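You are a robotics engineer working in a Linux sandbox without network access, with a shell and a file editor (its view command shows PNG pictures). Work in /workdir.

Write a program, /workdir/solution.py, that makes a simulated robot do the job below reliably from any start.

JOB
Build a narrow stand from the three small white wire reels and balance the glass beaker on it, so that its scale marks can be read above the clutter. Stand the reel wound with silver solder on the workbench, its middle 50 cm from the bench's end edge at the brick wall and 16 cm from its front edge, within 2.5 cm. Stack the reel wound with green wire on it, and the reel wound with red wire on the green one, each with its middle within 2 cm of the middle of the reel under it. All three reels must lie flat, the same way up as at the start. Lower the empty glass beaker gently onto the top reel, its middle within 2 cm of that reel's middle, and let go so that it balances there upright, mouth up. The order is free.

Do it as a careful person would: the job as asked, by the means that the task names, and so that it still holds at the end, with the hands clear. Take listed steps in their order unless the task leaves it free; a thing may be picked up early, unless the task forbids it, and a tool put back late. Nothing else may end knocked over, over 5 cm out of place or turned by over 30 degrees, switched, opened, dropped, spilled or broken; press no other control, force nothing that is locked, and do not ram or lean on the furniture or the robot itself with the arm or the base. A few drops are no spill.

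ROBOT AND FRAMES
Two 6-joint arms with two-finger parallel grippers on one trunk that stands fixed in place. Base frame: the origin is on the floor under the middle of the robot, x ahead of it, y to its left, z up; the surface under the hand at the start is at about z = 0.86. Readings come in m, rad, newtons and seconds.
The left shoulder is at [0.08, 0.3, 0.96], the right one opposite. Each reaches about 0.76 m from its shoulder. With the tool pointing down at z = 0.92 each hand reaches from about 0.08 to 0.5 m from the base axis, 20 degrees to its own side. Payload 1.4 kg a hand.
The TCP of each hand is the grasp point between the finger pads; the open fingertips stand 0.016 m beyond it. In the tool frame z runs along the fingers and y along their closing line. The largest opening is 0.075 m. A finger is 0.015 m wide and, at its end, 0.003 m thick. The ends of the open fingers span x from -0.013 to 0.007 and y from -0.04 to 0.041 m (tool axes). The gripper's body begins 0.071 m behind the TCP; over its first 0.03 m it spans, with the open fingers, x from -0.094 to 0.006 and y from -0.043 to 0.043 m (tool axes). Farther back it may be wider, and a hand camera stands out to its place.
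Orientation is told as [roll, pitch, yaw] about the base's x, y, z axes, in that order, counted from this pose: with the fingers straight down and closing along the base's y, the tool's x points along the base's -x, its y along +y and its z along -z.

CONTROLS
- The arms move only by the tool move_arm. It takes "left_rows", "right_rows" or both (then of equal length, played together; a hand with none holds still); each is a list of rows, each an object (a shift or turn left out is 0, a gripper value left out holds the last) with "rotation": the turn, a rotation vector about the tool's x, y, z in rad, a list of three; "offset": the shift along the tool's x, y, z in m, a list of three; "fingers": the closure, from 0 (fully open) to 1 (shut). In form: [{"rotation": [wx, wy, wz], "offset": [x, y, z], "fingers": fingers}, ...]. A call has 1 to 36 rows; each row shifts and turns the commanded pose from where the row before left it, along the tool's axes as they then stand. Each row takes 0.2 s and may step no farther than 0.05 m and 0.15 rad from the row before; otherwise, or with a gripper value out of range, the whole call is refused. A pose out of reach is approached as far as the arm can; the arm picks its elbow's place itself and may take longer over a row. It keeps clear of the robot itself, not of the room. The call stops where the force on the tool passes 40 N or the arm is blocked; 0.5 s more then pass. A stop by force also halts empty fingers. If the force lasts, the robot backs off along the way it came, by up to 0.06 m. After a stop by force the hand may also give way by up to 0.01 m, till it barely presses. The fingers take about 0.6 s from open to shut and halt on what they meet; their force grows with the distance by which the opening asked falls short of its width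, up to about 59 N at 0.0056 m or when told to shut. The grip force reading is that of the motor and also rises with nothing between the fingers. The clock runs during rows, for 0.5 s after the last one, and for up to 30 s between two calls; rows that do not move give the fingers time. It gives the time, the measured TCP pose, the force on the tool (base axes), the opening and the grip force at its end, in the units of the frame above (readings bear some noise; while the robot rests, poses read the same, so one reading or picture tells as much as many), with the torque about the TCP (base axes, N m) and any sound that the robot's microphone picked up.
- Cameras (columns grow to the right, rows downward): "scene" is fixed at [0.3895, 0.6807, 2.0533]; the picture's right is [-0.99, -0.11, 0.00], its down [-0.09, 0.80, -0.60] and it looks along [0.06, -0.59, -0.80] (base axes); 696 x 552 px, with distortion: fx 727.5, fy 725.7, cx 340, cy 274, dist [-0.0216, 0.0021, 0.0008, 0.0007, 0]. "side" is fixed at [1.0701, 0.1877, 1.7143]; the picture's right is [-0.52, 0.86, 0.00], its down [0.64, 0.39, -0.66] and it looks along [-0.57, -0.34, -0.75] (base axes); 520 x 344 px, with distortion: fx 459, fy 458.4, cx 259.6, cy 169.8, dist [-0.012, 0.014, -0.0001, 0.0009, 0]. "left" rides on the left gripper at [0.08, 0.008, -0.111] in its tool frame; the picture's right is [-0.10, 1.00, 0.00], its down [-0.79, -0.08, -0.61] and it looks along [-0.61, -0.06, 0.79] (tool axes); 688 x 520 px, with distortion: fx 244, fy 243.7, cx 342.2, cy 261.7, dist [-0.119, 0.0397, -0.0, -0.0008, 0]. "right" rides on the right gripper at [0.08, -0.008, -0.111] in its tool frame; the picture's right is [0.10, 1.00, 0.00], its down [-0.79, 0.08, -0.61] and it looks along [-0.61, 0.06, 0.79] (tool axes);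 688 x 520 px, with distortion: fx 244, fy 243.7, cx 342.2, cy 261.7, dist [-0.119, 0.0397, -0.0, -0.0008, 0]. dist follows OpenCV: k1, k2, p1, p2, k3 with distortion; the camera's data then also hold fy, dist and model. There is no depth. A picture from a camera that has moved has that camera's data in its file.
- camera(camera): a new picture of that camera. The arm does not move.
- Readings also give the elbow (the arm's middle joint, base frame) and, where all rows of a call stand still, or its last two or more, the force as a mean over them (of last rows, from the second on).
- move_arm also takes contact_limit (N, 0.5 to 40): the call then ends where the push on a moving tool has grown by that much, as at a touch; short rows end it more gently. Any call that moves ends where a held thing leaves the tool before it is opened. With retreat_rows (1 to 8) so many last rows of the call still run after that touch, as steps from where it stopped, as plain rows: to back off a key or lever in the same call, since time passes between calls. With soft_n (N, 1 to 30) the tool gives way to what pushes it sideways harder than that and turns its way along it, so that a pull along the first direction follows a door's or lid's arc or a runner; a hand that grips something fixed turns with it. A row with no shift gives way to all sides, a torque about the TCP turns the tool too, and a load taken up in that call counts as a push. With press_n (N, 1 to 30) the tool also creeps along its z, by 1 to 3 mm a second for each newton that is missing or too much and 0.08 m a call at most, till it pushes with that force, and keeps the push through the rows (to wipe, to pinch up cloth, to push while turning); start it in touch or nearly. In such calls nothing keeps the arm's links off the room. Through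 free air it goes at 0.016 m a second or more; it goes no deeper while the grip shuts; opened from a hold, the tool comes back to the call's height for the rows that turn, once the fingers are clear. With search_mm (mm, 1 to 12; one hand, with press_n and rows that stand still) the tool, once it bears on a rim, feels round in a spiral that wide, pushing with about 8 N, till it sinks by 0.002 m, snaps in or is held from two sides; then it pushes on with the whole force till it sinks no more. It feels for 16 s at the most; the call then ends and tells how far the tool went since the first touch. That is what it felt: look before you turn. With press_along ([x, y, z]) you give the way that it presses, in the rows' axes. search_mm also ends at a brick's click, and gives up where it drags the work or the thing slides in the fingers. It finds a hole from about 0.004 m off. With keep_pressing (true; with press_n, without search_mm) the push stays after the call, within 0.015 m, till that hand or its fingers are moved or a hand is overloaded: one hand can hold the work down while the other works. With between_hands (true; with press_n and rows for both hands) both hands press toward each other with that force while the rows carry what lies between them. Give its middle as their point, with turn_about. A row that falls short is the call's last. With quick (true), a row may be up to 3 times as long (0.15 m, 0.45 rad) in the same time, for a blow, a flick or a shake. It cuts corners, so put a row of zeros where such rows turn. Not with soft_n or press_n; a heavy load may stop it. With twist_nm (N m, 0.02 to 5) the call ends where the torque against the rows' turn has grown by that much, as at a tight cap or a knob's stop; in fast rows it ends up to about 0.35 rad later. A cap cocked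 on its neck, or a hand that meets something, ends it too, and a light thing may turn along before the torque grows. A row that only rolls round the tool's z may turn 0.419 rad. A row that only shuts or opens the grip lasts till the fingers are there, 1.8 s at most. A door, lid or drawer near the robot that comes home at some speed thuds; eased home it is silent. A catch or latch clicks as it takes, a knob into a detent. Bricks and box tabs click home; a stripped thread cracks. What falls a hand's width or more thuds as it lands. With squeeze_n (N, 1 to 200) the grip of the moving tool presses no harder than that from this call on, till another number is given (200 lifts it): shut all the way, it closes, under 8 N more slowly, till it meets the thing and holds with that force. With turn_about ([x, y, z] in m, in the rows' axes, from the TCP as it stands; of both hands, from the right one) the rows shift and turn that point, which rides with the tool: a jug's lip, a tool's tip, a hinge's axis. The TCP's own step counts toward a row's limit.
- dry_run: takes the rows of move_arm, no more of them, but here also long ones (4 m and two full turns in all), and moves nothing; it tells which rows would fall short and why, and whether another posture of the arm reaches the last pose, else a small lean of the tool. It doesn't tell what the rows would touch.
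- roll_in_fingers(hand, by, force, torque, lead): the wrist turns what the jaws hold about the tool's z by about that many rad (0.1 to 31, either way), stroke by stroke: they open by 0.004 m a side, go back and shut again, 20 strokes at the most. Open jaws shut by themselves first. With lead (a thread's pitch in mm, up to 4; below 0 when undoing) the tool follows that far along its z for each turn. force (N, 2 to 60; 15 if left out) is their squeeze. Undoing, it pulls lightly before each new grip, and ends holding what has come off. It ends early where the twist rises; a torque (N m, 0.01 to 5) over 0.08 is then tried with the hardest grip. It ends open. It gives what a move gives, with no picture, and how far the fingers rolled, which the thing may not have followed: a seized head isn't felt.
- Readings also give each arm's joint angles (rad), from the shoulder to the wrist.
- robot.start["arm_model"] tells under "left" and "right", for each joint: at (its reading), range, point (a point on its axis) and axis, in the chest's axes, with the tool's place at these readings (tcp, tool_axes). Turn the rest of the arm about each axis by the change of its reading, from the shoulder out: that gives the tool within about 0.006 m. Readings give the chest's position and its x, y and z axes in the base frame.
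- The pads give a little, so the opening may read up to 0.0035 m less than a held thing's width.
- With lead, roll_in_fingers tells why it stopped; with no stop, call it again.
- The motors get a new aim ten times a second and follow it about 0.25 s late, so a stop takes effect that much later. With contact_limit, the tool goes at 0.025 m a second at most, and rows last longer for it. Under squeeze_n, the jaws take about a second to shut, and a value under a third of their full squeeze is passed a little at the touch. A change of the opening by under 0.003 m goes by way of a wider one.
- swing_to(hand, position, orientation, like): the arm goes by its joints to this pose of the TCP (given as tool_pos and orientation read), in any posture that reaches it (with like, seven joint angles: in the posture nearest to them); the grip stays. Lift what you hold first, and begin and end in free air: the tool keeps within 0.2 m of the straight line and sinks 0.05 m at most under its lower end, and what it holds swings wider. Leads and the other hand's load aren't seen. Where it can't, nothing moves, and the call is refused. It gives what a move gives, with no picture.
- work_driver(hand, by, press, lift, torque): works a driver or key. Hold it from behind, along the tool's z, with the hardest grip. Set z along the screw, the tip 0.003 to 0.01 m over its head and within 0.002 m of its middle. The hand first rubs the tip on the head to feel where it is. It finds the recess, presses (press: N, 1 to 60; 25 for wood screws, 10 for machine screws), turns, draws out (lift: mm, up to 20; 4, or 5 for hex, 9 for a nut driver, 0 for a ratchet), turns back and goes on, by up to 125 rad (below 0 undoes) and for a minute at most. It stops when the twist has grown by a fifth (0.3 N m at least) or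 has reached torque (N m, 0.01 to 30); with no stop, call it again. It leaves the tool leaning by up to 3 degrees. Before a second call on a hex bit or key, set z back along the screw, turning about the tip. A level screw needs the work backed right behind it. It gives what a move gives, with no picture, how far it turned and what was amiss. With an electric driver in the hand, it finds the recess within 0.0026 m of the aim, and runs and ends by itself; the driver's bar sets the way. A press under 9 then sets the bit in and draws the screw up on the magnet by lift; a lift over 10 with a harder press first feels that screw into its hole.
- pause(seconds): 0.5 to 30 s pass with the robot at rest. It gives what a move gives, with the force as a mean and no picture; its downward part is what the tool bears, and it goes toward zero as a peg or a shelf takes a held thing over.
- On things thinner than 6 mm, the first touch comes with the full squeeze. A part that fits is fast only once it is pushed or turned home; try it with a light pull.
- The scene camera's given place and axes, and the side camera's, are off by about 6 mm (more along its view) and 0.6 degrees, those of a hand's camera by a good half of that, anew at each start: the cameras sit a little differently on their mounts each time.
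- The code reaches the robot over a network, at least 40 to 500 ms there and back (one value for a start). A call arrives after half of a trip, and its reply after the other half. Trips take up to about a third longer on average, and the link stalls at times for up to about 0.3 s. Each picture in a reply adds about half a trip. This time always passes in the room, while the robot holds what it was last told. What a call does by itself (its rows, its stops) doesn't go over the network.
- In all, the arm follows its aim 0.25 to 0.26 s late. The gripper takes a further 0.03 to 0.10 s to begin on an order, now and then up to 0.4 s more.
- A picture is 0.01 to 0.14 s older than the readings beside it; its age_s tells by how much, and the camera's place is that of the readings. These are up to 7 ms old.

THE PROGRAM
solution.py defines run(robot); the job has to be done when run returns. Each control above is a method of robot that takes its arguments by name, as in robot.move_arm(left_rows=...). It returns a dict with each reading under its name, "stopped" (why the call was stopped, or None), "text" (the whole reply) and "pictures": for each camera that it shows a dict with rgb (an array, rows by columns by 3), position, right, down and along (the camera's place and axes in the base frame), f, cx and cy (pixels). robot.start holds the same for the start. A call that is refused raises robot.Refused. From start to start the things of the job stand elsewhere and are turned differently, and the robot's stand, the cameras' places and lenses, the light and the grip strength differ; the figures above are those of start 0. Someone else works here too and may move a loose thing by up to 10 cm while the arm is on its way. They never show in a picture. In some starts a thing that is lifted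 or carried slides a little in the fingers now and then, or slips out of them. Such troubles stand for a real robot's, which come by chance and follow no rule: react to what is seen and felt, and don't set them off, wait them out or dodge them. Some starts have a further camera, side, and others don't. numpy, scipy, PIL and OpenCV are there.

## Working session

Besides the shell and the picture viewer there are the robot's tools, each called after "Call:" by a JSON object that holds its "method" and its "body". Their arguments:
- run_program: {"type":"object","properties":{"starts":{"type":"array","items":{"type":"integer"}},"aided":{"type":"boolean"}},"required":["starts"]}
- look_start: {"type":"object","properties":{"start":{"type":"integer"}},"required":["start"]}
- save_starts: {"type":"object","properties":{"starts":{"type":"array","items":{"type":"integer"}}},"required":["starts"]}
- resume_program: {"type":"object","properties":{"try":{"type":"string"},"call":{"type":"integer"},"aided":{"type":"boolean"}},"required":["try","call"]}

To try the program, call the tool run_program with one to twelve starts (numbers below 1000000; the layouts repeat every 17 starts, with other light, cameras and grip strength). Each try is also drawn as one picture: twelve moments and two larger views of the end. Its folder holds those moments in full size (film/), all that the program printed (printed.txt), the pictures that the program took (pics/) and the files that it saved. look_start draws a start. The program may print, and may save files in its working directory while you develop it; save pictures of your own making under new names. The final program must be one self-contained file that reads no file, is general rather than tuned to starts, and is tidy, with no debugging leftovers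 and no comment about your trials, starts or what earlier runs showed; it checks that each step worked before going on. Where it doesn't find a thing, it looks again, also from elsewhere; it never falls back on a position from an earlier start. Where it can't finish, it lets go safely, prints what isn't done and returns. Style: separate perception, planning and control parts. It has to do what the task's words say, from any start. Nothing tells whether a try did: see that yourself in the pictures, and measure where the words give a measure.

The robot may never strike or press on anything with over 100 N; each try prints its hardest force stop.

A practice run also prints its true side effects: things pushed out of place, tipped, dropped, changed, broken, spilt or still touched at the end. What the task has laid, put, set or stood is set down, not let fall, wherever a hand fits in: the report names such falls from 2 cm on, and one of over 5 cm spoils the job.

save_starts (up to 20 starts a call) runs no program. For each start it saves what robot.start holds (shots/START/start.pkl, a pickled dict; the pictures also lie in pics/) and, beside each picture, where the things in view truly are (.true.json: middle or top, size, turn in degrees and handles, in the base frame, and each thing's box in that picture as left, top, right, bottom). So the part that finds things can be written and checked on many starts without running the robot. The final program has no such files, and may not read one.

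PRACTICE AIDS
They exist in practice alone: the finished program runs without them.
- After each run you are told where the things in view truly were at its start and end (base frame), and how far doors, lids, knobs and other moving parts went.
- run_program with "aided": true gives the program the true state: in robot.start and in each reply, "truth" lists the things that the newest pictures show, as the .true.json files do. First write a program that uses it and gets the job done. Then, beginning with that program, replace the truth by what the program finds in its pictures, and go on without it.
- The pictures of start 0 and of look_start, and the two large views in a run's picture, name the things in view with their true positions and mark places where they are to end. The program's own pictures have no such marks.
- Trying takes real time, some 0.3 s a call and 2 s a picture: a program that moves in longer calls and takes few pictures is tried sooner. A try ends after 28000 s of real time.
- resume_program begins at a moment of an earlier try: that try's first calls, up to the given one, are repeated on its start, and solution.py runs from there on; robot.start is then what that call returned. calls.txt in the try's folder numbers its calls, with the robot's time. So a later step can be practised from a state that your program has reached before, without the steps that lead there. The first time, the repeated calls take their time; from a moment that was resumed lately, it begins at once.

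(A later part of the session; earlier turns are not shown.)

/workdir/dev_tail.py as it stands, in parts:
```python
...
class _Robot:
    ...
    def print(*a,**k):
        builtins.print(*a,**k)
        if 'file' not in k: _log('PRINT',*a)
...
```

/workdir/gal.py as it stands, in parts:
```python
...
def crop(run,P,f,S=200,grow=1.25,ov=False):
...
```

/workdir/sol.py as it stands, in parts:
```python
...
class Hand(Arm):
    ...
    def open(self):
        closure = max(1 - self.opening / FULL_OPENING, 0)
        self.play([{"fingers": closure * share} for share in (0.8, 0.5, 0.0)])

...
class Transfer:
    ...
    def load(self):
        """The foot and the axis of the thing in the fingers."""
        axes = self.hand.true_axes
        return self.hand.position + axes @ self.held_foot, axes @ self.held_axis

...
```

```bash
cd /workdir && python3 -c "
import json,glob
for s in (2014,2018):
    print(s)
    for f in sorted(glob.glob(f'runs/022_start{s}/pics/*.json'))[10:42]:
        j=json.load(open(f)); print(' ',f.split('/')[-1][:-5],[round(v,3) for v in j['position']] if 'right' in f else '',end=';')
    print()
"
```

```text
2014
  021_right [0.319, -0.294, 1.058];  024_right [0.444, -0.3, 1.063];  028_left ;  031_left ;  034_scene ;  035_side ;  038_right [0.44, -0.308, 1.067];  040_right [0.5, -0.302, 0.999];  042_right [0.522, -0.3, 0.953];  046_right [0.526, -0.299, 0.915];  048_right [0.526, -0.298, 0.916];  051_right [0.526, -0.298, 0.916];  054_right [0.527, -0.296, 0.935];  058_right [0.51, -0.251, 0.932];  068_scene ;  069_side ;  072_right [0.421, -0.222, 1.068];  074_right [0.426, -0.222, 1.062];  077_right [0.477, -0.214, 0.986];  080_right [0.501, -0.208, 0.939];  082_right [0.5, -0.208, 0.939];  087_right [0.497, -0.204, 0.944];  092_right [0.501,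 -0.203, 0.909];  094_right [0.503, -0.203, 0.908];  099_right [0.503, -0.203, 0.929];  101_right [0.488, -0.159, 0.931];  103_right [0.484, -0.147, 0.93];  133_right [0.406, -0.176, 1.059];  136_scene ;  137_side ;  139_right [0.398, -0.18, 1.068];  141_right [0.337, -0.225, 1.059];
2018
  022_right [0.255, -0.299, 1.06];  024_right [0.335, -0.278, 1.054];  029_left ;  032_left ;  035_scene ;  036_side ;  039_right [0.352, -0.278, 1.056];  041_right [0.417, -0.269, 1.009];  043_right [0.44, -0.262, 0.962];  047_right [0.44, -0.26, 0.921];  052_right [0.44, -0.26, 0.926];  054_right [0.441, -0.259, 0.928];  058_right [0.442, -0.258, 0.947];  067_scene ;  068_side ;  070_right [0.345, -0.246, 1.057];  073_right [0.353, -0.249, 1.054];  075_right [0.413, -0.238, 1.009];  077_right [0.436, -0.233, 0.963];  083_right [0.438, -0.23, 0.924];  085_right [0.437, -0.228, 0.924];  088_right [0.437, -0.227, 0.924];  091_right [0.436, -0.226, 0.941];  094_right [0.425, -0.181, 0.945];  096_right [0.393, -0.154, 0.946];  127_right [0.311, -0.192, 1.052];  129_scene ;  130_side ;  132_right [0.307, -0.191, 1.058];  134_right [0.258, -0.289, 1.05];  137_right [0.315, -0.292, 0.994];  140_right [0.344, -0.287, 0.942];
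```

```bash
cd /workdir && python3 -c "
from PIL import Image
items=[(2014,'051_right'),(2014,'054_right'),(2014,'058_right'),(2014,'072_right'),(2018,'052_right'),(2018,'054_right'),(2018,'058_right'),(2018,'070_right')]
W=450
im=Image.new('RGB',(W*4,W*2))
for i,(s,n) in enumerate(items):
    box=(172,0,522,350) if i%4==3 else (247,120,447,320)
    im.paste(Image.open(f'runs/022_start{s}/pics/{n}.png').crop(box).resize((W,W),Image.LANCZOS),((i%4)*W,(i//4)*W))
im.save('/tmp/slip2.png')
"
```

```text
(no output)
```

View /tmp/slip2.png

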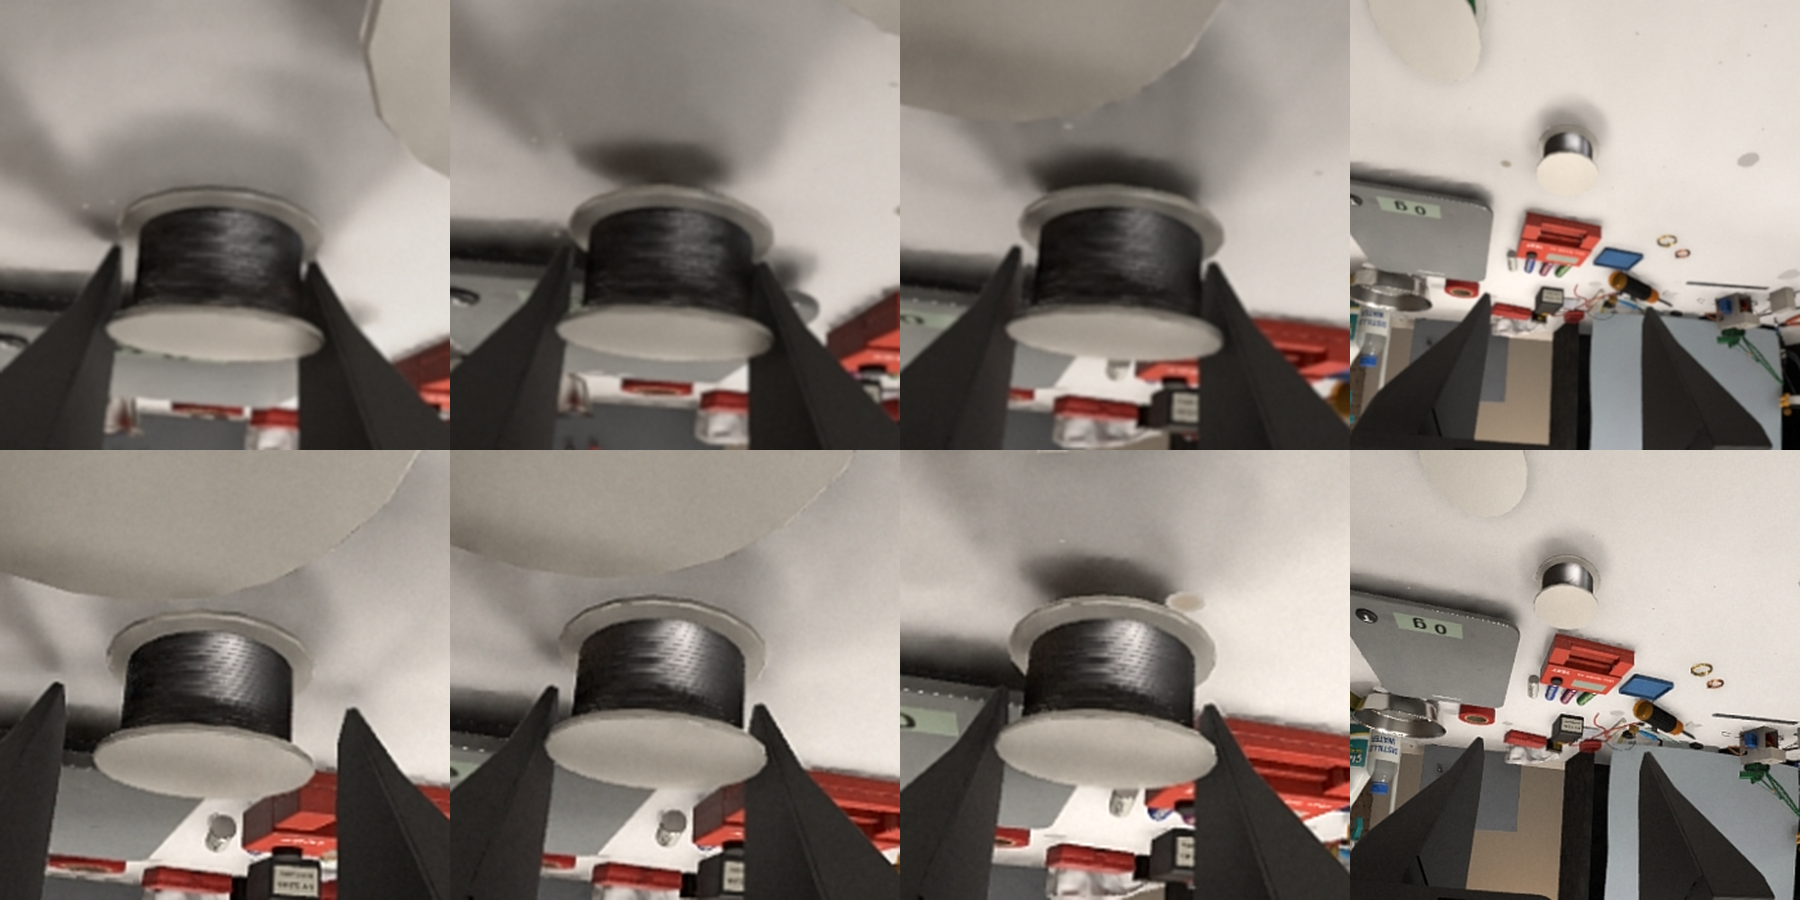

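```bash
cd /workdir && python3 -c "
from PIL import Image, ImageDraw
import glob
fs=sorted(glob.glob('runs/022_start2010/pics/*_scene.png'))[2:]
W,H=420,333
im=Image.new('RGB',(W*4,H*((len(fs)+3)//4)))
for i,f in enumerate(fs):
    c=Image.open(f).convert('RGB').resize((W,H),Image.LANCZOS); ImageDraw.Draw(c).text((4,4),f[-13:-4],fill='yellow')
    im.paste(c,((i%4)*W,(i//4)*H))
im.save('/tmp/s2010.png')
"
```

```text
(no output)
```

View /tmp/s2010.png

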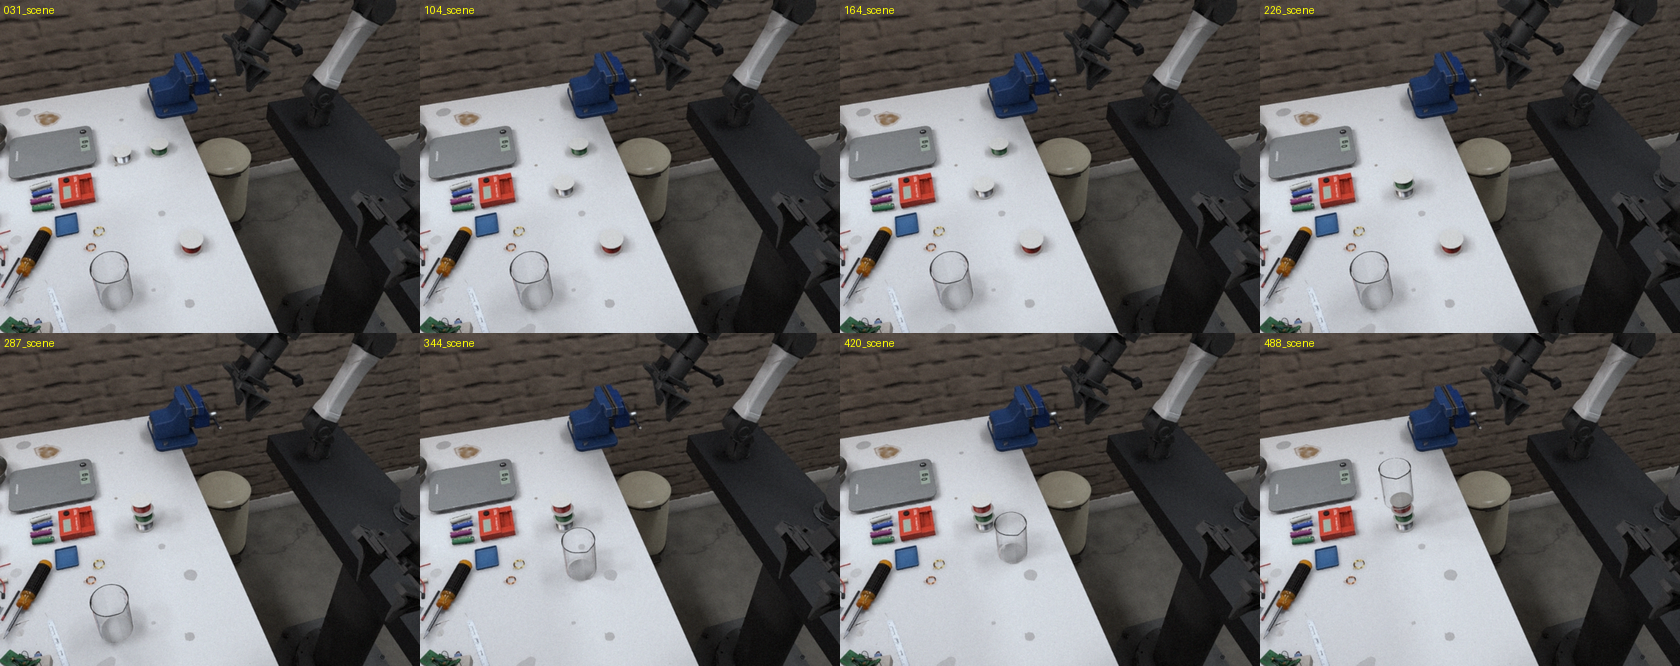

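```bash
cd /workdir && python3 -c "
import json,glob
from PIL import Image, ImageDraw
fs=[]
for f in sorted(glob.glob('runs/022_start2010/pics/*.json')):
    n=int(f.split('/')[-1][:3])
    if 365<n<420 or 445<n<470:
        j=json.load(open(f)); print(' ',f.split('/')[-1][:-5],[round(v,3) for v in j['position']],end=';')
        if 0.99<j['position'][2]<1.06: fs.append(f[:-4]+'png')
W,H=430,325
fs=fs[:12]
im=Image.new('RGB',(W*4,H*((len(fs)+3)//4)))
for i,f in enumerate(fs):
    c=Image.open(f).convert('RGB').crop((129,0,559,325)); ImageDraw.Draw(c).text((4,4),f[-13:-4],fill='blue')
    im.paste(c,((i%4)*W,(i//4)*H))
im.save('/tmp/s2010b.png')
"
```

```text
  367_right [0.484, -0.076, 0.953];  370_right [0.441, -0.113, 0.966];  373_right [0.44, -0.114, 1.06];  375_right [0.435, -0.173, 1.06];  377_right [0.428, -0.207, 1.055];  378_right [0.428, -0.207, 1.055];  379_right [0.428, -0.207, 1.055];  418_right [0.394, -0.215, 1.077];  446_right [0.445, -0.113, 0.958];  448_right [0.445, -0.115, 1.049];  450_right [0.441, -0.173, 1.045];  452_right [0.434, -0.205, 1.046];  453_right [0.434, -0.205, 1.046];  458_right [0.484, -0.194, 1.025];  461_right [0.482, -0.196, 1.037];
```

View /tmp/s2010b.png

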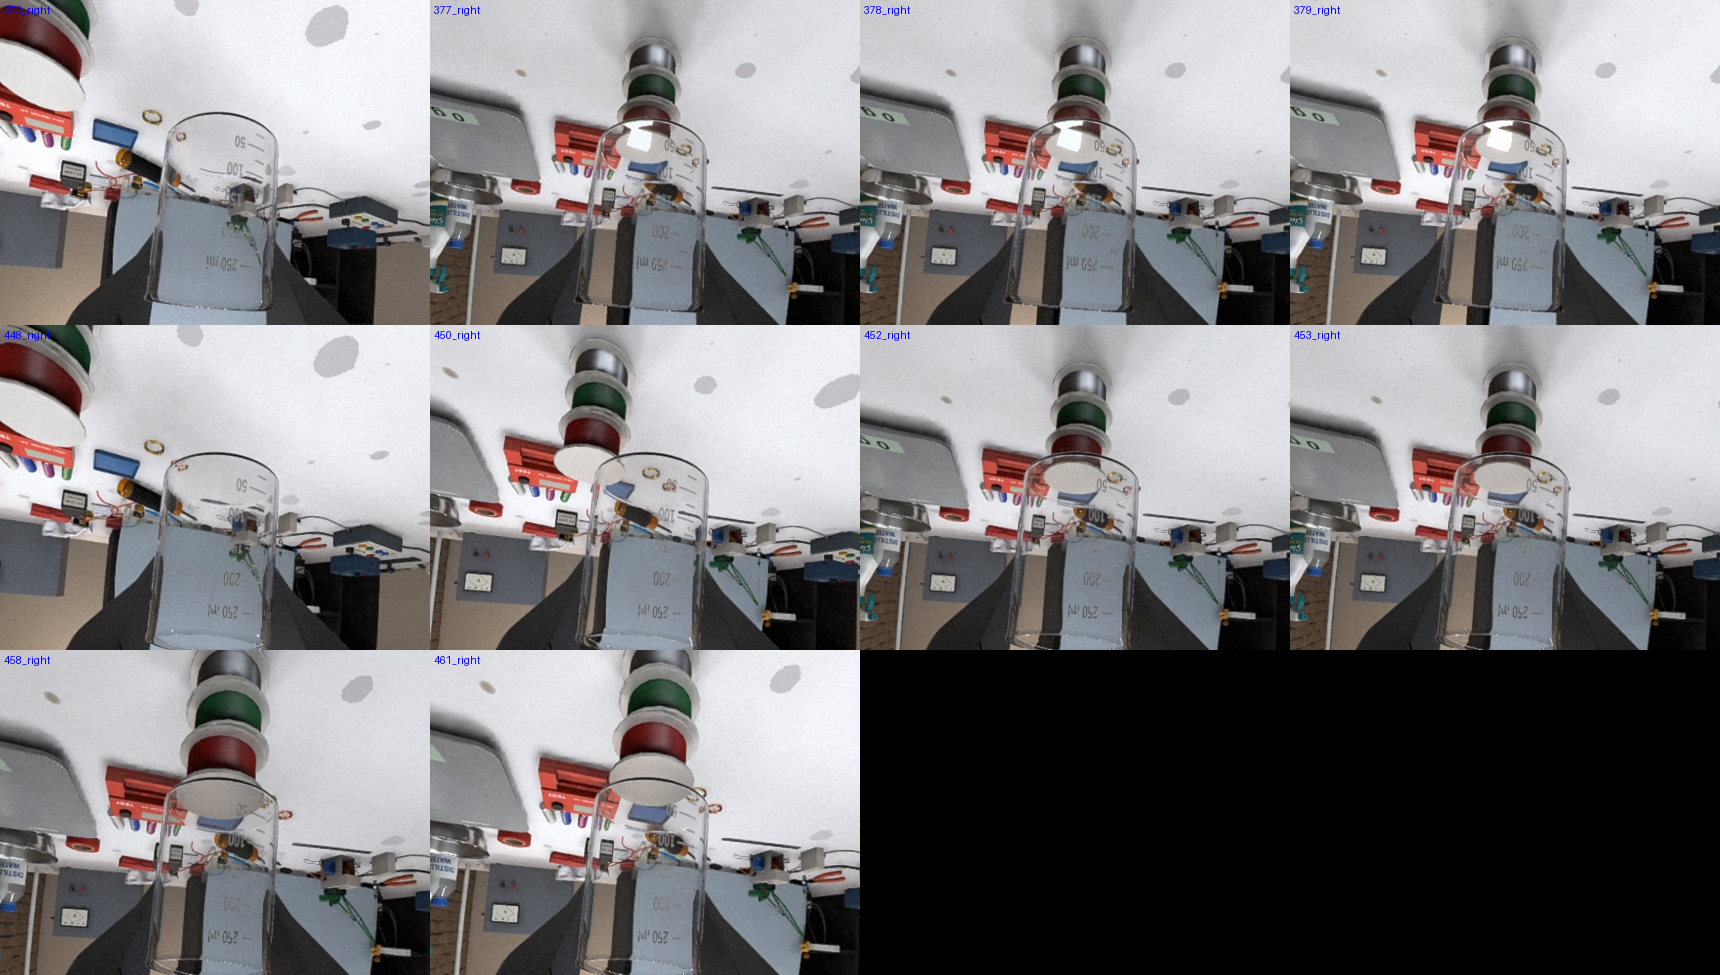

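Call:
{"method": "run_program", "body": {"starts": [2020,2021,2022,2023,2024,2025,2026,2027,2028,2029]}}

```text
start 2020: the program ran to its end; ended at 361 s after 249 calls; force stops 0; side effects: none; picture: runs/023_start2020/film.png
truly, at the start (base frame, m): solder reel middle [0.588, -0.281, 0.874], turned 171.0 degrees; workbench right end top [0.58, -0.32, 0.86], turned -90.0 degrees; green wire reel middle [0.487, -0.291, 0.874], turned -167.0 degrees; red wire reel middle [0.471, 0.039, 0.874], turned -34.0 degrees; lab beaker middle [0.585, 0.015, 0.907], turned -177.0 degrees; vice jaw middle [0.345, -0.52, 0.93], slid to 0.0 (shut 0.0, open 0.08); vice screw bar middle [0.27, -0.52, 0.906], turned to 0.0 degrees (shut 0.0, open 200.0); parts scale tare button middle [0.679, -0.415, 0.879], slid to -0.0 (shut 0.0, open 0.002); hook down button middle [0.692, 0.42, 0.903], slid to -0.0 (shut 0.0, open 0.003); control cable middle [0.717, 0.323, 0.863]; hook up button middle [0.692, 0.45, 0.903], slid to -0.0 (shut 0.0, open 0.003); cell tester middle [0.715, -0.195, 0.871], turned -90.0 degrees; test button middle [0.735, -0.222, 0.884], slid to -0.0 (shut 0.0, open 0.003); speed dial middle [0.727, 0.425, 0.907], turned to -0.0 degrees (shut -60.0, open 60.0); swing right button middle [0.692, 0.494, 0.903], slid to -0.0 (shut 0.0, open 0.003); crane controller middle [0.708, 0.472, 0.88], turned -90.0 degrees
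truly, at the end (base frame, m): solder reel middle [0.557, -0.151, 0.874], turned -174.0 degrees; workbench right end top [0.58, -0.32, 0.86], turned -90.0 degrees; green wire reel middle [0.558, -0.149, 0.902], turned -152.0 degrees; red wire reel middle [0.561, -0.149, 0.93], turned -58.0 degrees; lab beaker middle [0.568, -0.147, 0.991], turned 168.0 degrees; vice jaw middle [0.345, -0.52, 0.93], slid to 0.0 (shut 0.0, open 0.08); vice screw bar middle [0.27, -0.52, 0.906], turned to 0.0 degrees (shut 0.0, open 200.0); parts scale tare button middle [0.679, -0.415, 0.879], slid to -0.0 (shut 0.0, open 0.002); hook down button middle [0.692, 0.42, 0.903], slid to -0.0 (shut 0.0, open 0.003); hook up button middle [0.692, 0.45, 0.903], slid to -0.0 (shut 0.0, open 0.003)
truly, parts that move: vice jaw slides from 0 (shut) to 80 (open) mm: 0 at the start, 0 to 0 on the way, 0 at the end; vice screw bar turns from 0 (shut) to 200 (open) degrees: 0 at the start, 0 to 0 on the way, 0 at the end; parts scale tare button slides from 0 (shut) to 2 (open) mm: -0 at the start, -0 to -0 on the way, -0 at the end; hook down button slides from 0 (shut) to 3 (open) mm: -0 at the start, -0 to -0 on the way, -0 at the end; hook up button slides from 0 (shut) to 3 (open) mm: -0 at the start, -0 to -0 on the way, -0 at the end; test button slides from 0 (shut) to 3 (open) mm: -0 at the start, -0 to -0 on the way, -0 at the end; speed dial turns from -60 (shut) to 60 (open) degrees: -0 at the start, -0 to -0 on the way, -0 at the end; swing right button slides from 0 (shut) to 3 (open) mm: -0 at the start, -0 to -0 on the way, -0 at the end
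Done: the three reels are stacked and the beaker stands on them.

start 2021: the program ran to its end; ended at 420 s after 301 calls; force stops 0; side effects: none; picture: runs/023_start2021/film.png
truly, at the start (base frame, m): solder reel middle [0.635, -0.192, 0.874], turned -44.0 degrees; workbench right end top [0.63, -0.22, 0.86], turned -90.0 degrees; green wire reel middle [0.549, -0.172, 0.874], turned -57.0 degrees; red wire reel middle [0.571, 0.172, 0.874], turned 127.0 degrees; lab beaker middle [0.715, 0.225, 0.907], turned -147.0 degrees; vice jaw middle [0.395, -0.42, 0.93], slid to 0.0 (shut 0.0, open 0.08); vice screw bar middle [0.32, -0.42, 0.906], turned to 0.0 degrees (shut 0.0, open 200.0); parts scale tare button middle [0.729, -0.315, 0.879], slid to -0.0 (shut 0.0, open 0.002); control cable middle [0.767, 0.423, 0.863]; cell tester middle [0.765, -0.095, 0.871], turned -90.0 degrees; connector box middle [0.802, 0.341, 0.88], turned -85.0 degrees; hook down button middle [0.742, 0.52, 0.903], slid to -0.0 (shut 0.0, open 0.003); test button middle [0.785, -0.122, 0.884], slid to -0.0 (shut 0.0, open 0.003); copper wire coil middle [0.753, 0.082, 0.862], turned 90.0 degrees; brass wire coil middle [0.73, 0.044, 0.862], turned 130.0 degrees; hook up button middle [0.742, 0.55, 0.903], slid to -0.0 (shut 0.0, open 0.003)
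truly, at the end (base frame, m): solder reel middle [0.599, -0.048, 0.874], turned -29.0 degrees; workbench right end top [0.63, -0.22, 0.86], turned -90.0 degrees; green wire reel middle [0.599, -0.047, 0.902], turned -47.0 degrees; red wire reel middle [0.6, -0.047, 0.93], turned 100.0 degrees; lab beaker middle [0.601, -0.048, 0.991], turned -179.0 degrees; vice screw bar middle [0.32, -0.42, 0.906], turned to 0.0 degrees (shut 0.0, open 200.0); vice jaw middle [0.395, -0.42, 0.93], slid to 0.0 (shut 0.0, open 0.08)
truly, parts that move: vice jaw slides from 0 (shut) to 80 (open) mm: 0 at the start, 0 to 0 on the way, 0 at the end; vice screw bar turns from 0 (shut) to 200 (open) degrees: 0 at the start, 0 to 0 on the way, 0 at the end; parts scale tare button slides from 0 (shut) to 2 (open) mm: -0 at the start, -0 to -0 on the way, -0 at the end; hook down button slides from 0 (shut) to 3 (open) mm: -0 at the start, -0 to -0 on the way, -0 at the end; test button slides from 0 (shut) to 3 (open) mm: -0 at the start, -0 to -0 on the way, -0 at the end; hook up button slides from 0 (shut) to 3 (open) mm: -0 at the start, -0 to -0 on the way, -0 at the end; crane boom turns from 0 (shut) to 360 (open) degrees: -0 at the start, -0 to -0 on the way, -0 at the end; winch drum turns from -587 (shut) to 928 (open) degrees: 0 at the start, 0 to 0 on the way, 0 at the end
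Done: the three reels are stacked and the beaker stands on them.

start 2022: the program ran to its end; ended at 382 s after 301 calls; force stops 0; side effects: none; picture: runs/023_start2022/film.png
truly, at the start (base frame, m): solder reel middle [0.597, -0.324, 0.874], turned 170.0 degrees; workbench right end top [0.58, -0.32, 0.86], turned -90.0 degrees; green wire reel middle [0.494, -0.295, 0.874], turned -57.0 degrees; red wire reel middle [0.51, 0.088, 0.874], turned -3.0 degrees; lab beaker middle [0.535, 0.003, 0.907], turned -94.0 degrees; vice jaw middle [0.345, -0.52, 0.93], slid to 0.0 (shut 0.0, open 0.08); vice screw bar middle [0.27, -0.52, 0.906], turned to 0.0 degrees (shut 0.0, open 200.0); parts scale tare button middle [0.679, -0.415, 0.879], slid to -0.0 (shut 0.0, open 0.002); control cable middle [0.717, 0.323, 0.863]; hook up button middle [0.692, 0.45, 0.903], slid to -0.0 (shut 0.0, open 0.003); cell tester middle [0.715, -0.195, 0.871], turned -90.0 degrees; test button middle [0.735, -0.222, 0.884], slid to -0.0 (shut 0.0, open 0.003); swing right button middle [0.692, 0.494, 0.903], slid to -0.0 (shut 0.0, open 0.003); speed dial middle [0.727, 0.425, 0.907], turned to -0.0 degrees (shut -60.0, open 60.0); crane controller middle [0.708, 0.472, 0.88], turned -90.0 degrees; connector box middle [0.752, 0.241, 0.88], turned -85.0 degrees
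truly, at the end (base frame, m): solder reel middle [0.552, -0.148, 0.874], turned -171.0 degrees; workbench right end top [0.58, -0.32, 0.86], turned -90.0 degrees; green wire reel middle [0.551, -0.147, 0.902], turned -41.0 degrees; red wire reel middle [0.551, -0.15, 0.93], turned -27.0 degrees; lab beaker middle [0.555, -0.148, 0.991], turned -133.0 degrees; vice jaw middle [0.345, -0.52, 0.93], slid to 0.0 (shut 0.0, open 0.08); vice screw bar middle [0.27, -0.52, 0.906], turned to 0.0 degrees (shut 0.0, open 200.0); parts scale tare button middle [0.679, -0.415, 0.879], slid to -0.0 (shut 0.0, open 0.002); hook down button middle [0.692, 0.42, 0.903], slid to -0.0 (shut 0.0, open 0.003)
truly, parts that move: vice jaw slides from 0 (shut) to 80 (open) mm: 0 at the start, 0 to 0 on the way, 0 at the end; vice screw bar turns from 0 (shut) to 200 (open) degrees: 0 at the start, 0 to 0 on the way, 0 at the end; parts scale tare button slides from 0 (shut) to 2 (open) mm: -0 at the start, -0 to -0 on the way, -0 at the end; hook up button slides from 0 (shut) to 3 (open) mm: -0 at the start, -0 to -0 on the way, -0 at the end; test button slides from 0 (shut) to 3 (open) mm: -0 at the start, -0 to -0 on the way, -0 at the end; swing right button slides from 0 (shut) to 3 (open) mm: -0 at the start, -0 to -0 on the way, -0 at the end; speed dial turns from -60 (shut) to 60 (open) degrees: -0 at the start, -0 to -0 on the way, -0 at the end; hoist line slides from -44 (shut) to 69 (open) mm: 0 at the start, 0 to 0 on the way, 0 at the end
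Done: the three reels are stacked and the beaker stands on them.

start 2023: the program ran to its end; ended at 339 s after 239 calls; force stops 0; side effects: none; picture: runs/023_start2023/film.png
truly, at the start (base frame, m): solder reel middle [0.589, -0.263, 0.874], turned 95.0 degrees; workbench right end top [0.58, -0.27, 0.86], turned -90.0 degrees; green wire reel middle [0.509, -0.265, 0.874], turned 23.0 degrees; red wire reel middle [0.53, 0.087, 0.874], turned 154.0 degrees; lab beaker middle [0.63, 0.143, 0.907], turned -177.0 degrees; vice jaw middle [0.345, -0.47, 0.93], slid to 0.0 (shut 0.0, open 0.08); vice screw bar middle [0.27, -0.47, 0.906], turned to 0.0 degrees (shut 0.0, open 200.0); parts scale tare button middle [0.679, -0.365, 0.879], slid to -0.0 (shut 0.0, open 0.002); hook down button middle [0.692, 0.47, 0.903], slid to -0.0 (shut 0.0, open 0.003); connector box middle [0.752, 0.291, 0.88], turned -85.0 degrees; cell tester middle [0.715, -0.145, 0.871], turned -90.0 degrees; hook up button middle [0.692, 0.5, 0.903], slid to -0.0 (shut 0.0, open 0.003); test button middle [0.735, -0.172, 0.884], slid to -0.0 (shut 0.0, open 0.003); parts scale middle [0.765, -0.31, 0.869], turned -90.0 degrees; speed dial middle [0.727, 0.475, 0.907], turned to -0.0 degrees (shut -60.0, open 60.0); crane controller middle [0.708, 0.522, 0.88], turned -90.0 degrees
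truly, at the end (base frame, m): solder reel middle [0.554, -0.108, 0.874], turned 111.0 degrees; workbench right end top [0.58, -0.27, 0.86], turned -90.0 degrees; green wire reel middle [0.553, -0.107, 0.902], turned 40.0 degrees; red wire reel middle [0.553, -0.109, 0.93], turned 134.0 degrees; lab beaker middle [0.552, -0.11, 0.991], turned 157.0 degrees; vice jaw middle [0.345, -0.47, 0.93], slid to 0.0 (shut 0.0, open 0.08); vice screw bar middle [0.27, -0.47, 0.906], turned to 0.0 degrees (shut 0.0, open 200.0); parts scale tare button middle [0.679, -0.365, 0.879], slid to -0.0 (shut 0.0, open 0.002)
truly, parts that move: vice jaw slides from 0 (shut) to 80 (open) mm: 0 at the start, 0 to 0 on the way, 0 at the end; vice screw bar turns from 0 (shut) to 200 (open) degrees: 0 at the start, 0 to 0 on the way, 0 at the end; parts scale tare button slides from 0 (shut) to 2 (open) mm: -0 at the start, -0 to -0 on the way, -0 at the end; hook down button slides from 0 (shut) to 3 (open) mm: -0 at the start, -0 to -0 on the way, -0 at the end; hook up button slides from 0 (shut) to 3 (open) mm: -0 at the start, -0 to -0 on the way, -0 at the end; test button slides from 0 (shut) to 3 (open) mm: -0 at the start, -0 to -0 on the way, -0 at the end; speed dial turns from -60 (shut) to 60 (open) degrees: -0 at the start, -0 to -0 on the way, -0 at the end; crane boom turns from 0 (shut) to 360 (open) degrees: -0 at the start, -0 to -0 on the way, -0 at the end
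Done: the three reels are stacked and the beaker stands on them.

start 2024: the program ran to its end; ended at 447 s after 316 calls; force stops 0; side effects: none; picture: runs/023_start2024/film.png
truly, at the start (base frame, m): solder reel middle [0.604, -0.218, 0.874], turned -95.0 degrees; workbench right end top [0.58, -0.27, 0.86], turned -90.0 degrees; green wire reel middle [0.53, -0.243, 0.874], turned -84.0 degrees; red wire reel middle [0.526, 0.168, 0.874], turned 162.0 degrees; lab beaker middle [0.498, 0.064, 0.907], turned 76.0 degrees; vice jaw middle [0.345, -0.47, 0.93], slid to 0.0 (shut 0.0, open 0.08); vice screw bar middle [0.27, -0.47, 0.906], turned to 0.0 degrees (shut 0.0, open 200.0); parts scale tare button middle [0.679, -0.365, 0.879], slid to -0.0 (shut 0.0, open 0.002); control cable middle [0.717, 0.373, 0.863]; hook down button middle [0.692, 0.47, 0.903], slid to -0.0 (shut 0.0, open 0.003); connector box middle [0.752, 0.291, 0.88], turned -85.0 degrees; hook up button middle [0.692, 0.5, 0.903], slid to -0.0 (shut 0.0, open 0.003); cell tester middle [0.715, -0.145, 0.871], turned -90.0 degrees; test button middle [0.735, -0.172, 0.884], slid to -0.0 (shut 0.0, open 0.003); parts scale middle [0.765, -0.31, 0.869], turned -90.0 degrees; speed dial middle [0.727, 0.475, 0.907], turned to -0.0 degrees (shut -60.0, open 60.0)
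truly, at the end (base frame, m): solder reel middle [0.553, -0.106, 0.874], turned -82.0 degrees; workbench right end top [0.58, -0.27, 0.86], turned -90.0 degrees; green wire reel middle [0.553, -0.105, 0.902], turned -70.0 degrees; red wire reel middle [0.554, -0.106, 0.93], turned 133.0 degrees; lab beaker middle [0.556, -0.11, 0.991], turned 81.0 degrees; vice jaw middle [0.345, -0.47, 0.93], slid to 0.0 (shut 0.0, open 0.08); vice screw bar middle [0.27, -0.47, 0.906], turned to 0.0 degrees (shut 0.0, open 200.0); parts scale tare button middle [0.679, -0.365, 0.879], slid to -0.0 (shut 0.0, open 0.002)
truly, parts that move: vice jaw slides from 0 (shut) to 80 (open) mm: 0 at the start, 0 to 0 on the way, 0 at the end; vice screw bar turns from 0 (shut) to 200 (open) degrees: 0 at the start, 0 to 0 on the way, 0 at the end; parts scale tare button slides from 0 (shut) to 2 (open) mm: -0 at the start, -0 to -0 on the way, -0 at the end; hook down button slides from 0 (shut) to 3 (open) mm: -0 at the start, -0 to -0 on the way, -0 at the end; hook up button slides from 0 (shut) to 3 (open) mm: -0 at the start, -0 to -0 on the way, -0 at the end; test button slides from 0 (shut) to 3 (open) mm: -0 at the start, -0 to -0 on the way, -0 at the end; speed dial turns from -60 (shut) to 60 (open) degrees: -0 at the start, -0 to -0 on the way, -0 at the end; crane hook turns from -100 (shut) to 100 (open) degrees: -0 at the start, -0 to -0 on the way, -0 at the end
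Done: the three reels are stacked and the beaker stands on them.

start 2025: the program ran to its end; ended at 330 s after 261 calls; force stops 0; side effects: none; picture: runs/023_start2025/film.png
truly, at the start (base frame, m): solder reel middle [0.63, -0.232, 0.874], turned 174.0 degrees; workbench right end top [0.63, -0.27, 0.86], turned -90.0 degrees; green wire reel middle [0.539, -0.206, 0.874], turned 30.0 degrees; red wire reel middle [0.557, 0.089, 0.874], turned -121.0 degrees; lab beaker middle [0.658, 0.159, 0.907], turned -116.0 degrees; vice jaw middle [0.395, -0.47, 0.93], slid to 0.0 (shut 0.0, open 0.08); vice screw bar middle [0.32, -0.47, 0.906], turned to 0.0 degrees (shut 0.0, open 200.0); parts scale tare button middle [0.729, -0.365, 0.879], slid to -0.0 (shut 0.0, open 0.002); control cable middle [0.767, 0.373, 0.863]; hook down button middle [0.742, 0.47, 0.903], slid to -0.0 (shut 0.0, open 0.003); hook up button middle [0.742, 0.5, 0.903], slid to -0.0 (shut 0.0, open 0.003); cell tester middle [0.765, -0.145, 0.871], turned -90.0 degrees; connector box middle [0.802, 0.291, 0.88], turned -85.0 degrees; test button middle [0.785, -0.172, 0.884], slid to -0.0 (shut 0.0, open 0.003); speed dial middle [0.777, 0.475, 0.907], turned to -0.0 degrees (shut -60.0, open 60.0); parts scale middle [0.815, -0.31, 0.869], turned -90.0 degrees
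truly, at the end (base frame, m): solder reel middle [0.604, -0.097, 0.874], turned -173.0 degrees; workbench right end top [0.63, -0.27, 0.86], turned -90.0 degrees; green wire reel middle [0.605, -0.095, 0.902], turned 40.0 degrees; red wire reel middle [0.609, -0.097, 0.93], turned -139.0 degrees; lab beaker middle [0.608, -0.091, 0.991], turned -146.0 degrees; vice screw bar middle [0.32, -0.47, 0.906], turned to 0.0 degrees (shut 0.0, open 200.0); vice jaw middle [0.395, -0.47, 0.93], slid to 0.0 (shut 0.0, open 0.08)
truly, parts that move: vice jaw slides from 0 (shut) to 80 (open) mm: 0 at the start, 0 to 0 on the way, 0 at the end; vice screw bar turns from 0 (shut) to 200 (open) degrees: 0 at the start, 0 to 0 on the way, 0 at the end; parts scale tare button slides from 0 (shut) to 2 (open) mm: -0 at the start, -0 to -0 on the way, -0 at the end; hook down button slides from 0 (shut) to 3 (open) mm: -0 at the start, -0 to -0 on the way, -0 at the end; hook up button slides from 0 (shut) to 3 (open) mm: -0 at the start, -0 to -0 on the way, -0 at the end; test button slides from 0 (shut) to 3 (open) mm: -0 at the start, -0 to -0 on the way, -0 at the end; speed dial turns from -60 (shut) to 60 (open) degrees: -0 at the start, -0 to -0 on the way, -0 at the end; crane boom turns from 0 (shut) to 360 (open) degrees: -0 at the start, -0 to -0 on the way, -0 at the end
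Done: the three reels are stacked and the beaker stands on them.

start 2026: the program ran to its end; ended at 394 s after 257 calls; force stops 0; side effects: none; picture: runs/023_start2026/film.png
truly, at the start (base frame, m): solder reel middle [0.594, -0.329, 0.874], turned 50.0 degrees; workbench right end top [0.58, -0.32, 0.86], turned -90.0 degrees; green wire reel middle [0.504, -0.323, 0.874], turned 135.0 degrees; red wire reel middle [0.526, 0.039, 0.874], turned -177.0 degrees; lab beaker middle [0.692, 0.07, 0.907], turned 163.0 degrees; vice jaw middle [0.345, -0.52, 0.93], slid to 0.0 (shut 0.0, open 0.08); vice screw bar middle [0.27, -0.52, 0.906], turned to 0.0 degrees (shut 0.0, open 200.0); parts scale tare button middle [0.679, -0.415, 0.879], slid to -0.0 (shut 0.0, open 0.002); hook down button middle [0.692, 0.42, 0.903], slid to -0.0 (shut 0.0, open 0.003); control cable middle [0.717, 0.323, 0.863]; hook up button middle [0.692, 0.45, 0.903], slid to -0.0 (shut 0.0, open 0.003); cell tester middle [0.715, -0.195, 0.871], turned -90.0 degrees; test button middle [0.735, -0.222, 0.884], slid to -0.0 (shut 0.0, open 0.003); speed dial middle [0.727, 0.425, 0.907], turned to -0.0 degrees (shut -60.0, open 60.0); swing right button middle [0.692, 0.494, 0.903], slid to -0.0 (shut 0.0, open 0.003); crane controller middle [0.708, 0.472, 0.88], turned -90.0 degrees
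truly, at the end (base frame, m): solder reel middle [0.555, -0.151, 0.874], turned 70.0 degrees; workbench right end top [0.58, -0.32, 0.86], turned -90.0 degrees; green wire reel middle [0.555, -0.151, 0.902], turned 168.0 degrees; red wire reel middle [0.555, -0.15, 0.93], turned 164.0 degrees; lab beaker middle [0.557, -0.149, 0.991], turned 141.0 degrees; vice jaw middle [0.345, -0.52, 0.93], slid to 0.0 (shut 0.0, open 0.08); vice screw bar middle [0.27, -0.52, 0.906], turned to 0.0 degrees (shut 0.0, open 200.0); parts scale tare button middle [0.679, -0.415, 0.879], slid to -0.0 (shut 0.0, open 0.002); hook down button middle [0.692, 0.42, 0.903], slid to -0.0 (shut 0.0, open 0.003); hook up button middle [0.692, 0.45, 0.903], slid to -0.0 (shut 0.0, open 0.003)
truly, parts that move: vice jaw slides from 0 (shut) to 80 (open) mm: 0 at the start, 0 to 0 on the way, 0 at the end; vice screw bar turns from 0 (shut) to 200 (open) degrees: 0 at the start, 0 to 0 on the way, 0 at the end; parts scale tare button slides from 0 (shut) to 2 (open) mm: -0 at the start, -0 to -0 on the way, -0 at the end; hook down button slides from 0 (shut) to 3 (open) mm: -0 at the start, -0 to -0 on the way, -0 at the end; hook up button slides from 0 (shut) to 3 (open) mm: -0 at the start, -0 to -0 on the way, -0 at the end; test button slides from 0 (shut) to 3 (open) mm: -0 at the start, -0 to -0 on the way, -0 at the end; speed dial turns from -60 (shut) to 60 (open) degrees: -0 at the start, -0 to -0 on the way, -0 at the end; swing right button slides from 0 (shut) to 3 (open) mm: -0 at the start, -0 to -0 on the way, -0 at the end
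Done: the three reels are stacked and the beaker stands on them.

start 2027: the program ran to its end; ended at 536 s after 308 calls; force stops 0; side effects: none; picture: runs/023_start2027/film.png
truly, at the start (base frame, m): solder reel middle [0.639, -0.291, 0.874], turned 21.0 degrees; workbench right end top [0.63, -0.32, 0.86], turned -90.0 degrees; green wire reel middle [0.539, -0.293, 0.874], turned 129.0 degrees; red wire reel middle [0.541, 0.041, 0.874], turned 88.0 degrees; lab beaker middle [0.714, 0.115, 0.907], turned -60.0 degrees; vice jaw middle [0.395, -0.52, 0.93], slid to 0.0 (shut 0.0, open 0.08); vice screw bar middle [0.32, -0.52, 0.906], turned to 0.0 degrees (shut 0.0, open 200.0); parts scale tare button middle [0.729, -0.415, 0.879], slid to -0.0 (shut 0.0, open 0.002); hook down button middle [0.742, 0.42, 0.903], slid to -0.0 (shut 0.0, open 0.003); control cable middle [0.767, 0.323, 0.863]; hook up button middle [0.742, 0.45, 0.903], slid to -0.0 (shut 0.0, open 0.003); cell tester middle [0.765, -0.195, 0.871], turned -90.0 degrees; test button middle [0.785, -0.222, 0.884], slid to -0.0 (shut 0.0, open 0.003); swing right button middle [0.742, 0.494, 0.903], slid to -0.0 (shut 0.0, open 0.003); crane controller middle [0.758, 0.472, 0.88], turned -90.0 degrees; speed dial middle [0.777, 0.425, 0.907], turned to -0.0 degrees (shut -60.0, open 60.0)
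truly, at the end (base frame, m): solder reel middle [0.602, -0.158, 0.874], turned 66.0 degrees; workbench right end top [0.63, -0.32, 0.86], turned -90.0 degrees; green wire reel middle [0.602, -0.157, 0.902], turned 143.0 degrees; red wire reel middle [0.602, -0.157, 0.93], turned 67.0 degrees; lab beaker middle [0.598, -0.156, 0.991], turned -90.0 degrees; vice screw bar middle [0.32, -0.52, 0.906], turned to 0.0 degrees (shut 0.0, open 200.0); vice jaw middle [0.395, -0.52, 0.93], slid to 0.0 (shut 0.0, open 0.08)
truly, parts that move: vice jaw slides from 0 (shut) to 80 (open) mm: 0 at the start, 0 to 0 on the way, 0 at the end; vice screw bar turns from 0 (shut) to 200 (open) degrees: 0 at the start, 0 to 0 on the way, 0 at the end; parts scale tare button slides from 0 (shut) to 2 (open) mm: -0 at the start, -0 to -0 on the way, -0 at the end; hook down button slides from 0 (shut) to 3 (open) mm: -0 at the start, -0 to -0 on the way, -0 at the end; hook up button slides from 0 (shut) to 3 (open) mm: -0 at the start, -0 to -0 on the way, -0 at the end; test button slides from 0 (shut) to 3 (open) mm: -0 at the start, -0 to -0 on the way, -0 at the end; swing right button slides from 0 (shut) to 3 (open) mm: -0 at the start, -0 to -0 on the way, -0 at the end; speed dial turns from -60 (shut) to 60 (open) degrees: -0 at the start, -0 to -0 on the way, -0 at the end
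Done: the three reels are stacked and the beaker stands on them.

start 2028: the program ran to its end; ended at 392 s after 265 calls; force stops 0; side effects: none; picture: runs/023_start2028/film.png
truly, at the start (base frame, m): solder reel middle [0.596, -0.225, 0.874], turned -131.0 degrees; workbench right end top [0.58, -0.27, 0.86], turned -90.0 degrees; green wire reel middle [0.497, -0.247, 0.874], turned -37.0 degrees; red wire reel middle [0.477, 0.05, 0.874], turned 83.0 degrees; lab beaker middle [0.54, 0.159, 0.907], turned -62.0 degrees; vice jaw middle [0.345, -0.47, 0.93], slid to 0.0 (shut 0.0, open 0.08); vice screw bar middle [0.27, -0.47, 0.906], turned to 0.0 degrees (shut 0.0, open 200.0); parts scale tare button middle [0.679, -0.365, 0.879], slid to -0.0 (shut 0.0, open 0.002); control cable middle [0.717, 0.373, 0.863]; hook down button middle [0.692, 0.47, 0.903], slid to -0.0 (shut 0.0, open 0.003); connector box middle [0.752, 0.291, 0.88], turned -85.0 degrees; cell tester middle [0.715, -0.145, 0.871], turned -90.0 degrees; hook up button middle [0.692, 0.5, 0.903], slid to -0.0 (shut 0.0, open 0.003); test button middle [0.735, -0.172, 0.884], slid to -0.0 (shut 0.0, open 0.003); parts scale middle [0.765, -0.31, 0.869], turned -90.0 degrees; speed dial middle [0.727, 0.475, 0.907], turned to -0.0 degrees (shut -60.0, open 60.0)
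truly, at the end (base frame, m): solder reel middle [0.554, -0.102, 0.874], turned -117.0 degrees; workbench right end top [0.58, -0.27, 0.86], turned -90.0 degrees; green wire reel middle [0.555, -0.1, 0.902], turned -22.0 degrees; red wire reel middle [0.554, -0.101, 0.93], turned 56.0 degrees; lab beaker middle [0.555, -0.1, 0.991], turned -85.0 degrees; vice jaw middle [0.345, -0.47, 0.93], slid to 0.0 (shut 0.0, open 0.08); vice screw bar middle [0.27, -0.47, 0.906], turned to 0.0 degrees (shut 0.0, open 200.0); parts scale tare button middle [0.679, -0.365, 0.879], slid to -0.0 (shut 0.0, open 0.002)
truly, parts that move: vice jaw slides from 0 (shut) to 80 (open) mm: 0 at the start, 0 to 0 on the way, 0 at the end; vice screw bar turns from 0 (shut) to 200 (open) degrees: 0 at the start, 0 to 0 on the way, 0 at the end; parts scale tare button slides from 0 (shut) to 2 (open) mm: -0 at the start, -0 to -0 on the way, -0 at the end; hook down button slides from 0 (shut) to 3 (open) mm: -0 at the start, -0 to -0 on the way, -0 at the end; hook up button slides from 0 (shut) to 3 (open) mm: -0 at the start, -0 to -0 on the way, -0 at the end; test button slides from 0 (shut) to 3 (open) mm: -0 at the start, -0 to -0 on the way, -0 at the end; speed dial turns from -60 (shut) to 60 (open) degrees: -0 at the start, -0 to -0 on the way, -0 at the end; crane hook turns from -100 (shut) to 100 (open) degrees: -0 at the start, -0 to -0 on the way, -0 at the end
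Looking again: the red reel is no longer where it was.
Done: the three reels are stacked and the beaker stands on them.

start 2029: the program ran to its end; ended at 339 s after 276 calls; force stops 0; side effects: none; picture: runs/023_start2029/film.png
truly, at the start (base frame, m): solder reel middle [0.638, -0.201, 0.874], turned -11.0 degrees; workbench right end top [0.63, -0.22, 0.86], turned -90.0 degrees; green wire reel middle [0.548, -0.217, 0.874], turned -44.0 degrees; red wire reel middle [0.548, 0.112, 0.874], turned -172.0 degrees; lab beaker middle [0.598, 0.256, 0.907], turned -145.0 degrees; vice jaw middle [0.395, -0.42, 0.93], slid to 0.0 (shut 0.0, open 0.08); vice screw bar middle [0.32, -0.42, 0.906], turned to 0.0 degrees (shut 0.0, open 200.0); parts scale tare button middle [0.729, -0.315, 0.879], slid to -0.0 (shut 0.0, open 0.002); control cable middle [0.767, 0.423, 0.863]; cell tester middle [0.765, -0.095, 0.871], turned -90.0 degrees; connector box middle [0.802, 0.341, 0.88], turned -85.0 degrees; hook down button middle [0.742, 0.52, 0.903], slid to -0.0 (shut 0.0, open 0.003); test button middle [0.785, -0.122, 0.884], slid to -0.0 (shut 0.0, open 0.003); copper wire coil middle [0.753, 0.082, 0.862], turned 90.0 degrees; brass wire coil middle [0.73, 0.044, 0.862], turned 130.0 degrees; hook up button middle [0.742, 0.55, 0.903], slid to -0.0 (shut 0.0, open 0.003)
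truly, at the end (base frame, m): solder reel middle [0.601, -0.058, 0.874], turned 19.0 degrees; workbench right end top [0.63, -0.22, 0.86], turned -90.0 degrees; green wire reel middle [0.599, -0.06, 0.902], turned -14.0 degrees; red wire reel middle [0.6, -0.06, 0.93], turned -178.0 degrees; lab beaker middle [0.602, -0.062, 0.991], turned -174.0 degrees; vice screw bar middle [0.32, -0.42, 0.906], turned to 0.0 degrees (shut 0.0, open 200.0); vice jaw middle [0.395, -0.42, 0.93], slid to 0.0 (shut 0.0, open 0.08)
truly, parts that move: vice jaw slides from 0 (shut) to 80 (open) mm: 0 at the start, 0 to 0 on the way, 0 at the end; vice screw bar turns from 0 (shut) to 200 (open) degrees: 0 at the start, 0 to 0 on the way, 0 at the end; parts scale tare button slides from 0 (shut) to 2 (open) mm: -0 at the start, -0 to -0 on the way, -0 at the end; hook down button slides from 0 (shut) to 3 (open) mm: -0 at the start, -0 to -0 on the way, -0 at the end; test button slides from 0 (shut) to 3 (open) mm: -0 at the start, -0 to -0 on the way, -0 at the end; hook up button slides from 0 (shut) to 3 (open) mm: -0 at the start, -0 to -0 on the way, -0 at the end; hoist line slides from -44 (shut) to 69 (open) mm: 0 at the start, 0 to 0 on the way, 0 at the end; crane hook turns from -100 (shut) to 100 (open) degrees: -0 at the start, -0 to -0 on the way, -0 at the end
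Done: the three reels are stacked and the beaker stands on them.
```

```bash
cd /workdir && python3 -c "
from PIL import Image, ImageDraw
import glob
ds=sorted(glob.glob('runs/02[23]_start*'))
W,H=348,276
im=Image.new('RGB',(W*5,H*4))
for i,d in enumerate(ds):
    c=Image.open(sorted(glob.glob(d+'/film/*.png'))[-1]).convert('RGB').resize((W,H),Image.LANCZOS); ImageDraw.Draw(c).text((4,4),d[-4:],fill='yellow')
    im.paste(c,((i%5)*W,(i//5)*H))
im.save('/tmp/ends.png')
"; md5sum solution.py runs/022/solution.py runs/023/solution.py 2>/dev/null; md5sum runs/02[23]_start*/solution.py | cut -c1-32 | sort | uniq -c; grep -nE "open\(|truth|pickle|import time|start[0-9]|TODO" solution.py
```

```text
2d2c8e737343f54d2da268cfb1960d01  solution.py
     20 2d2c8e737343f54d2da268cfb1960d01
1273:    def open(self):
1469:        hand.open()
```

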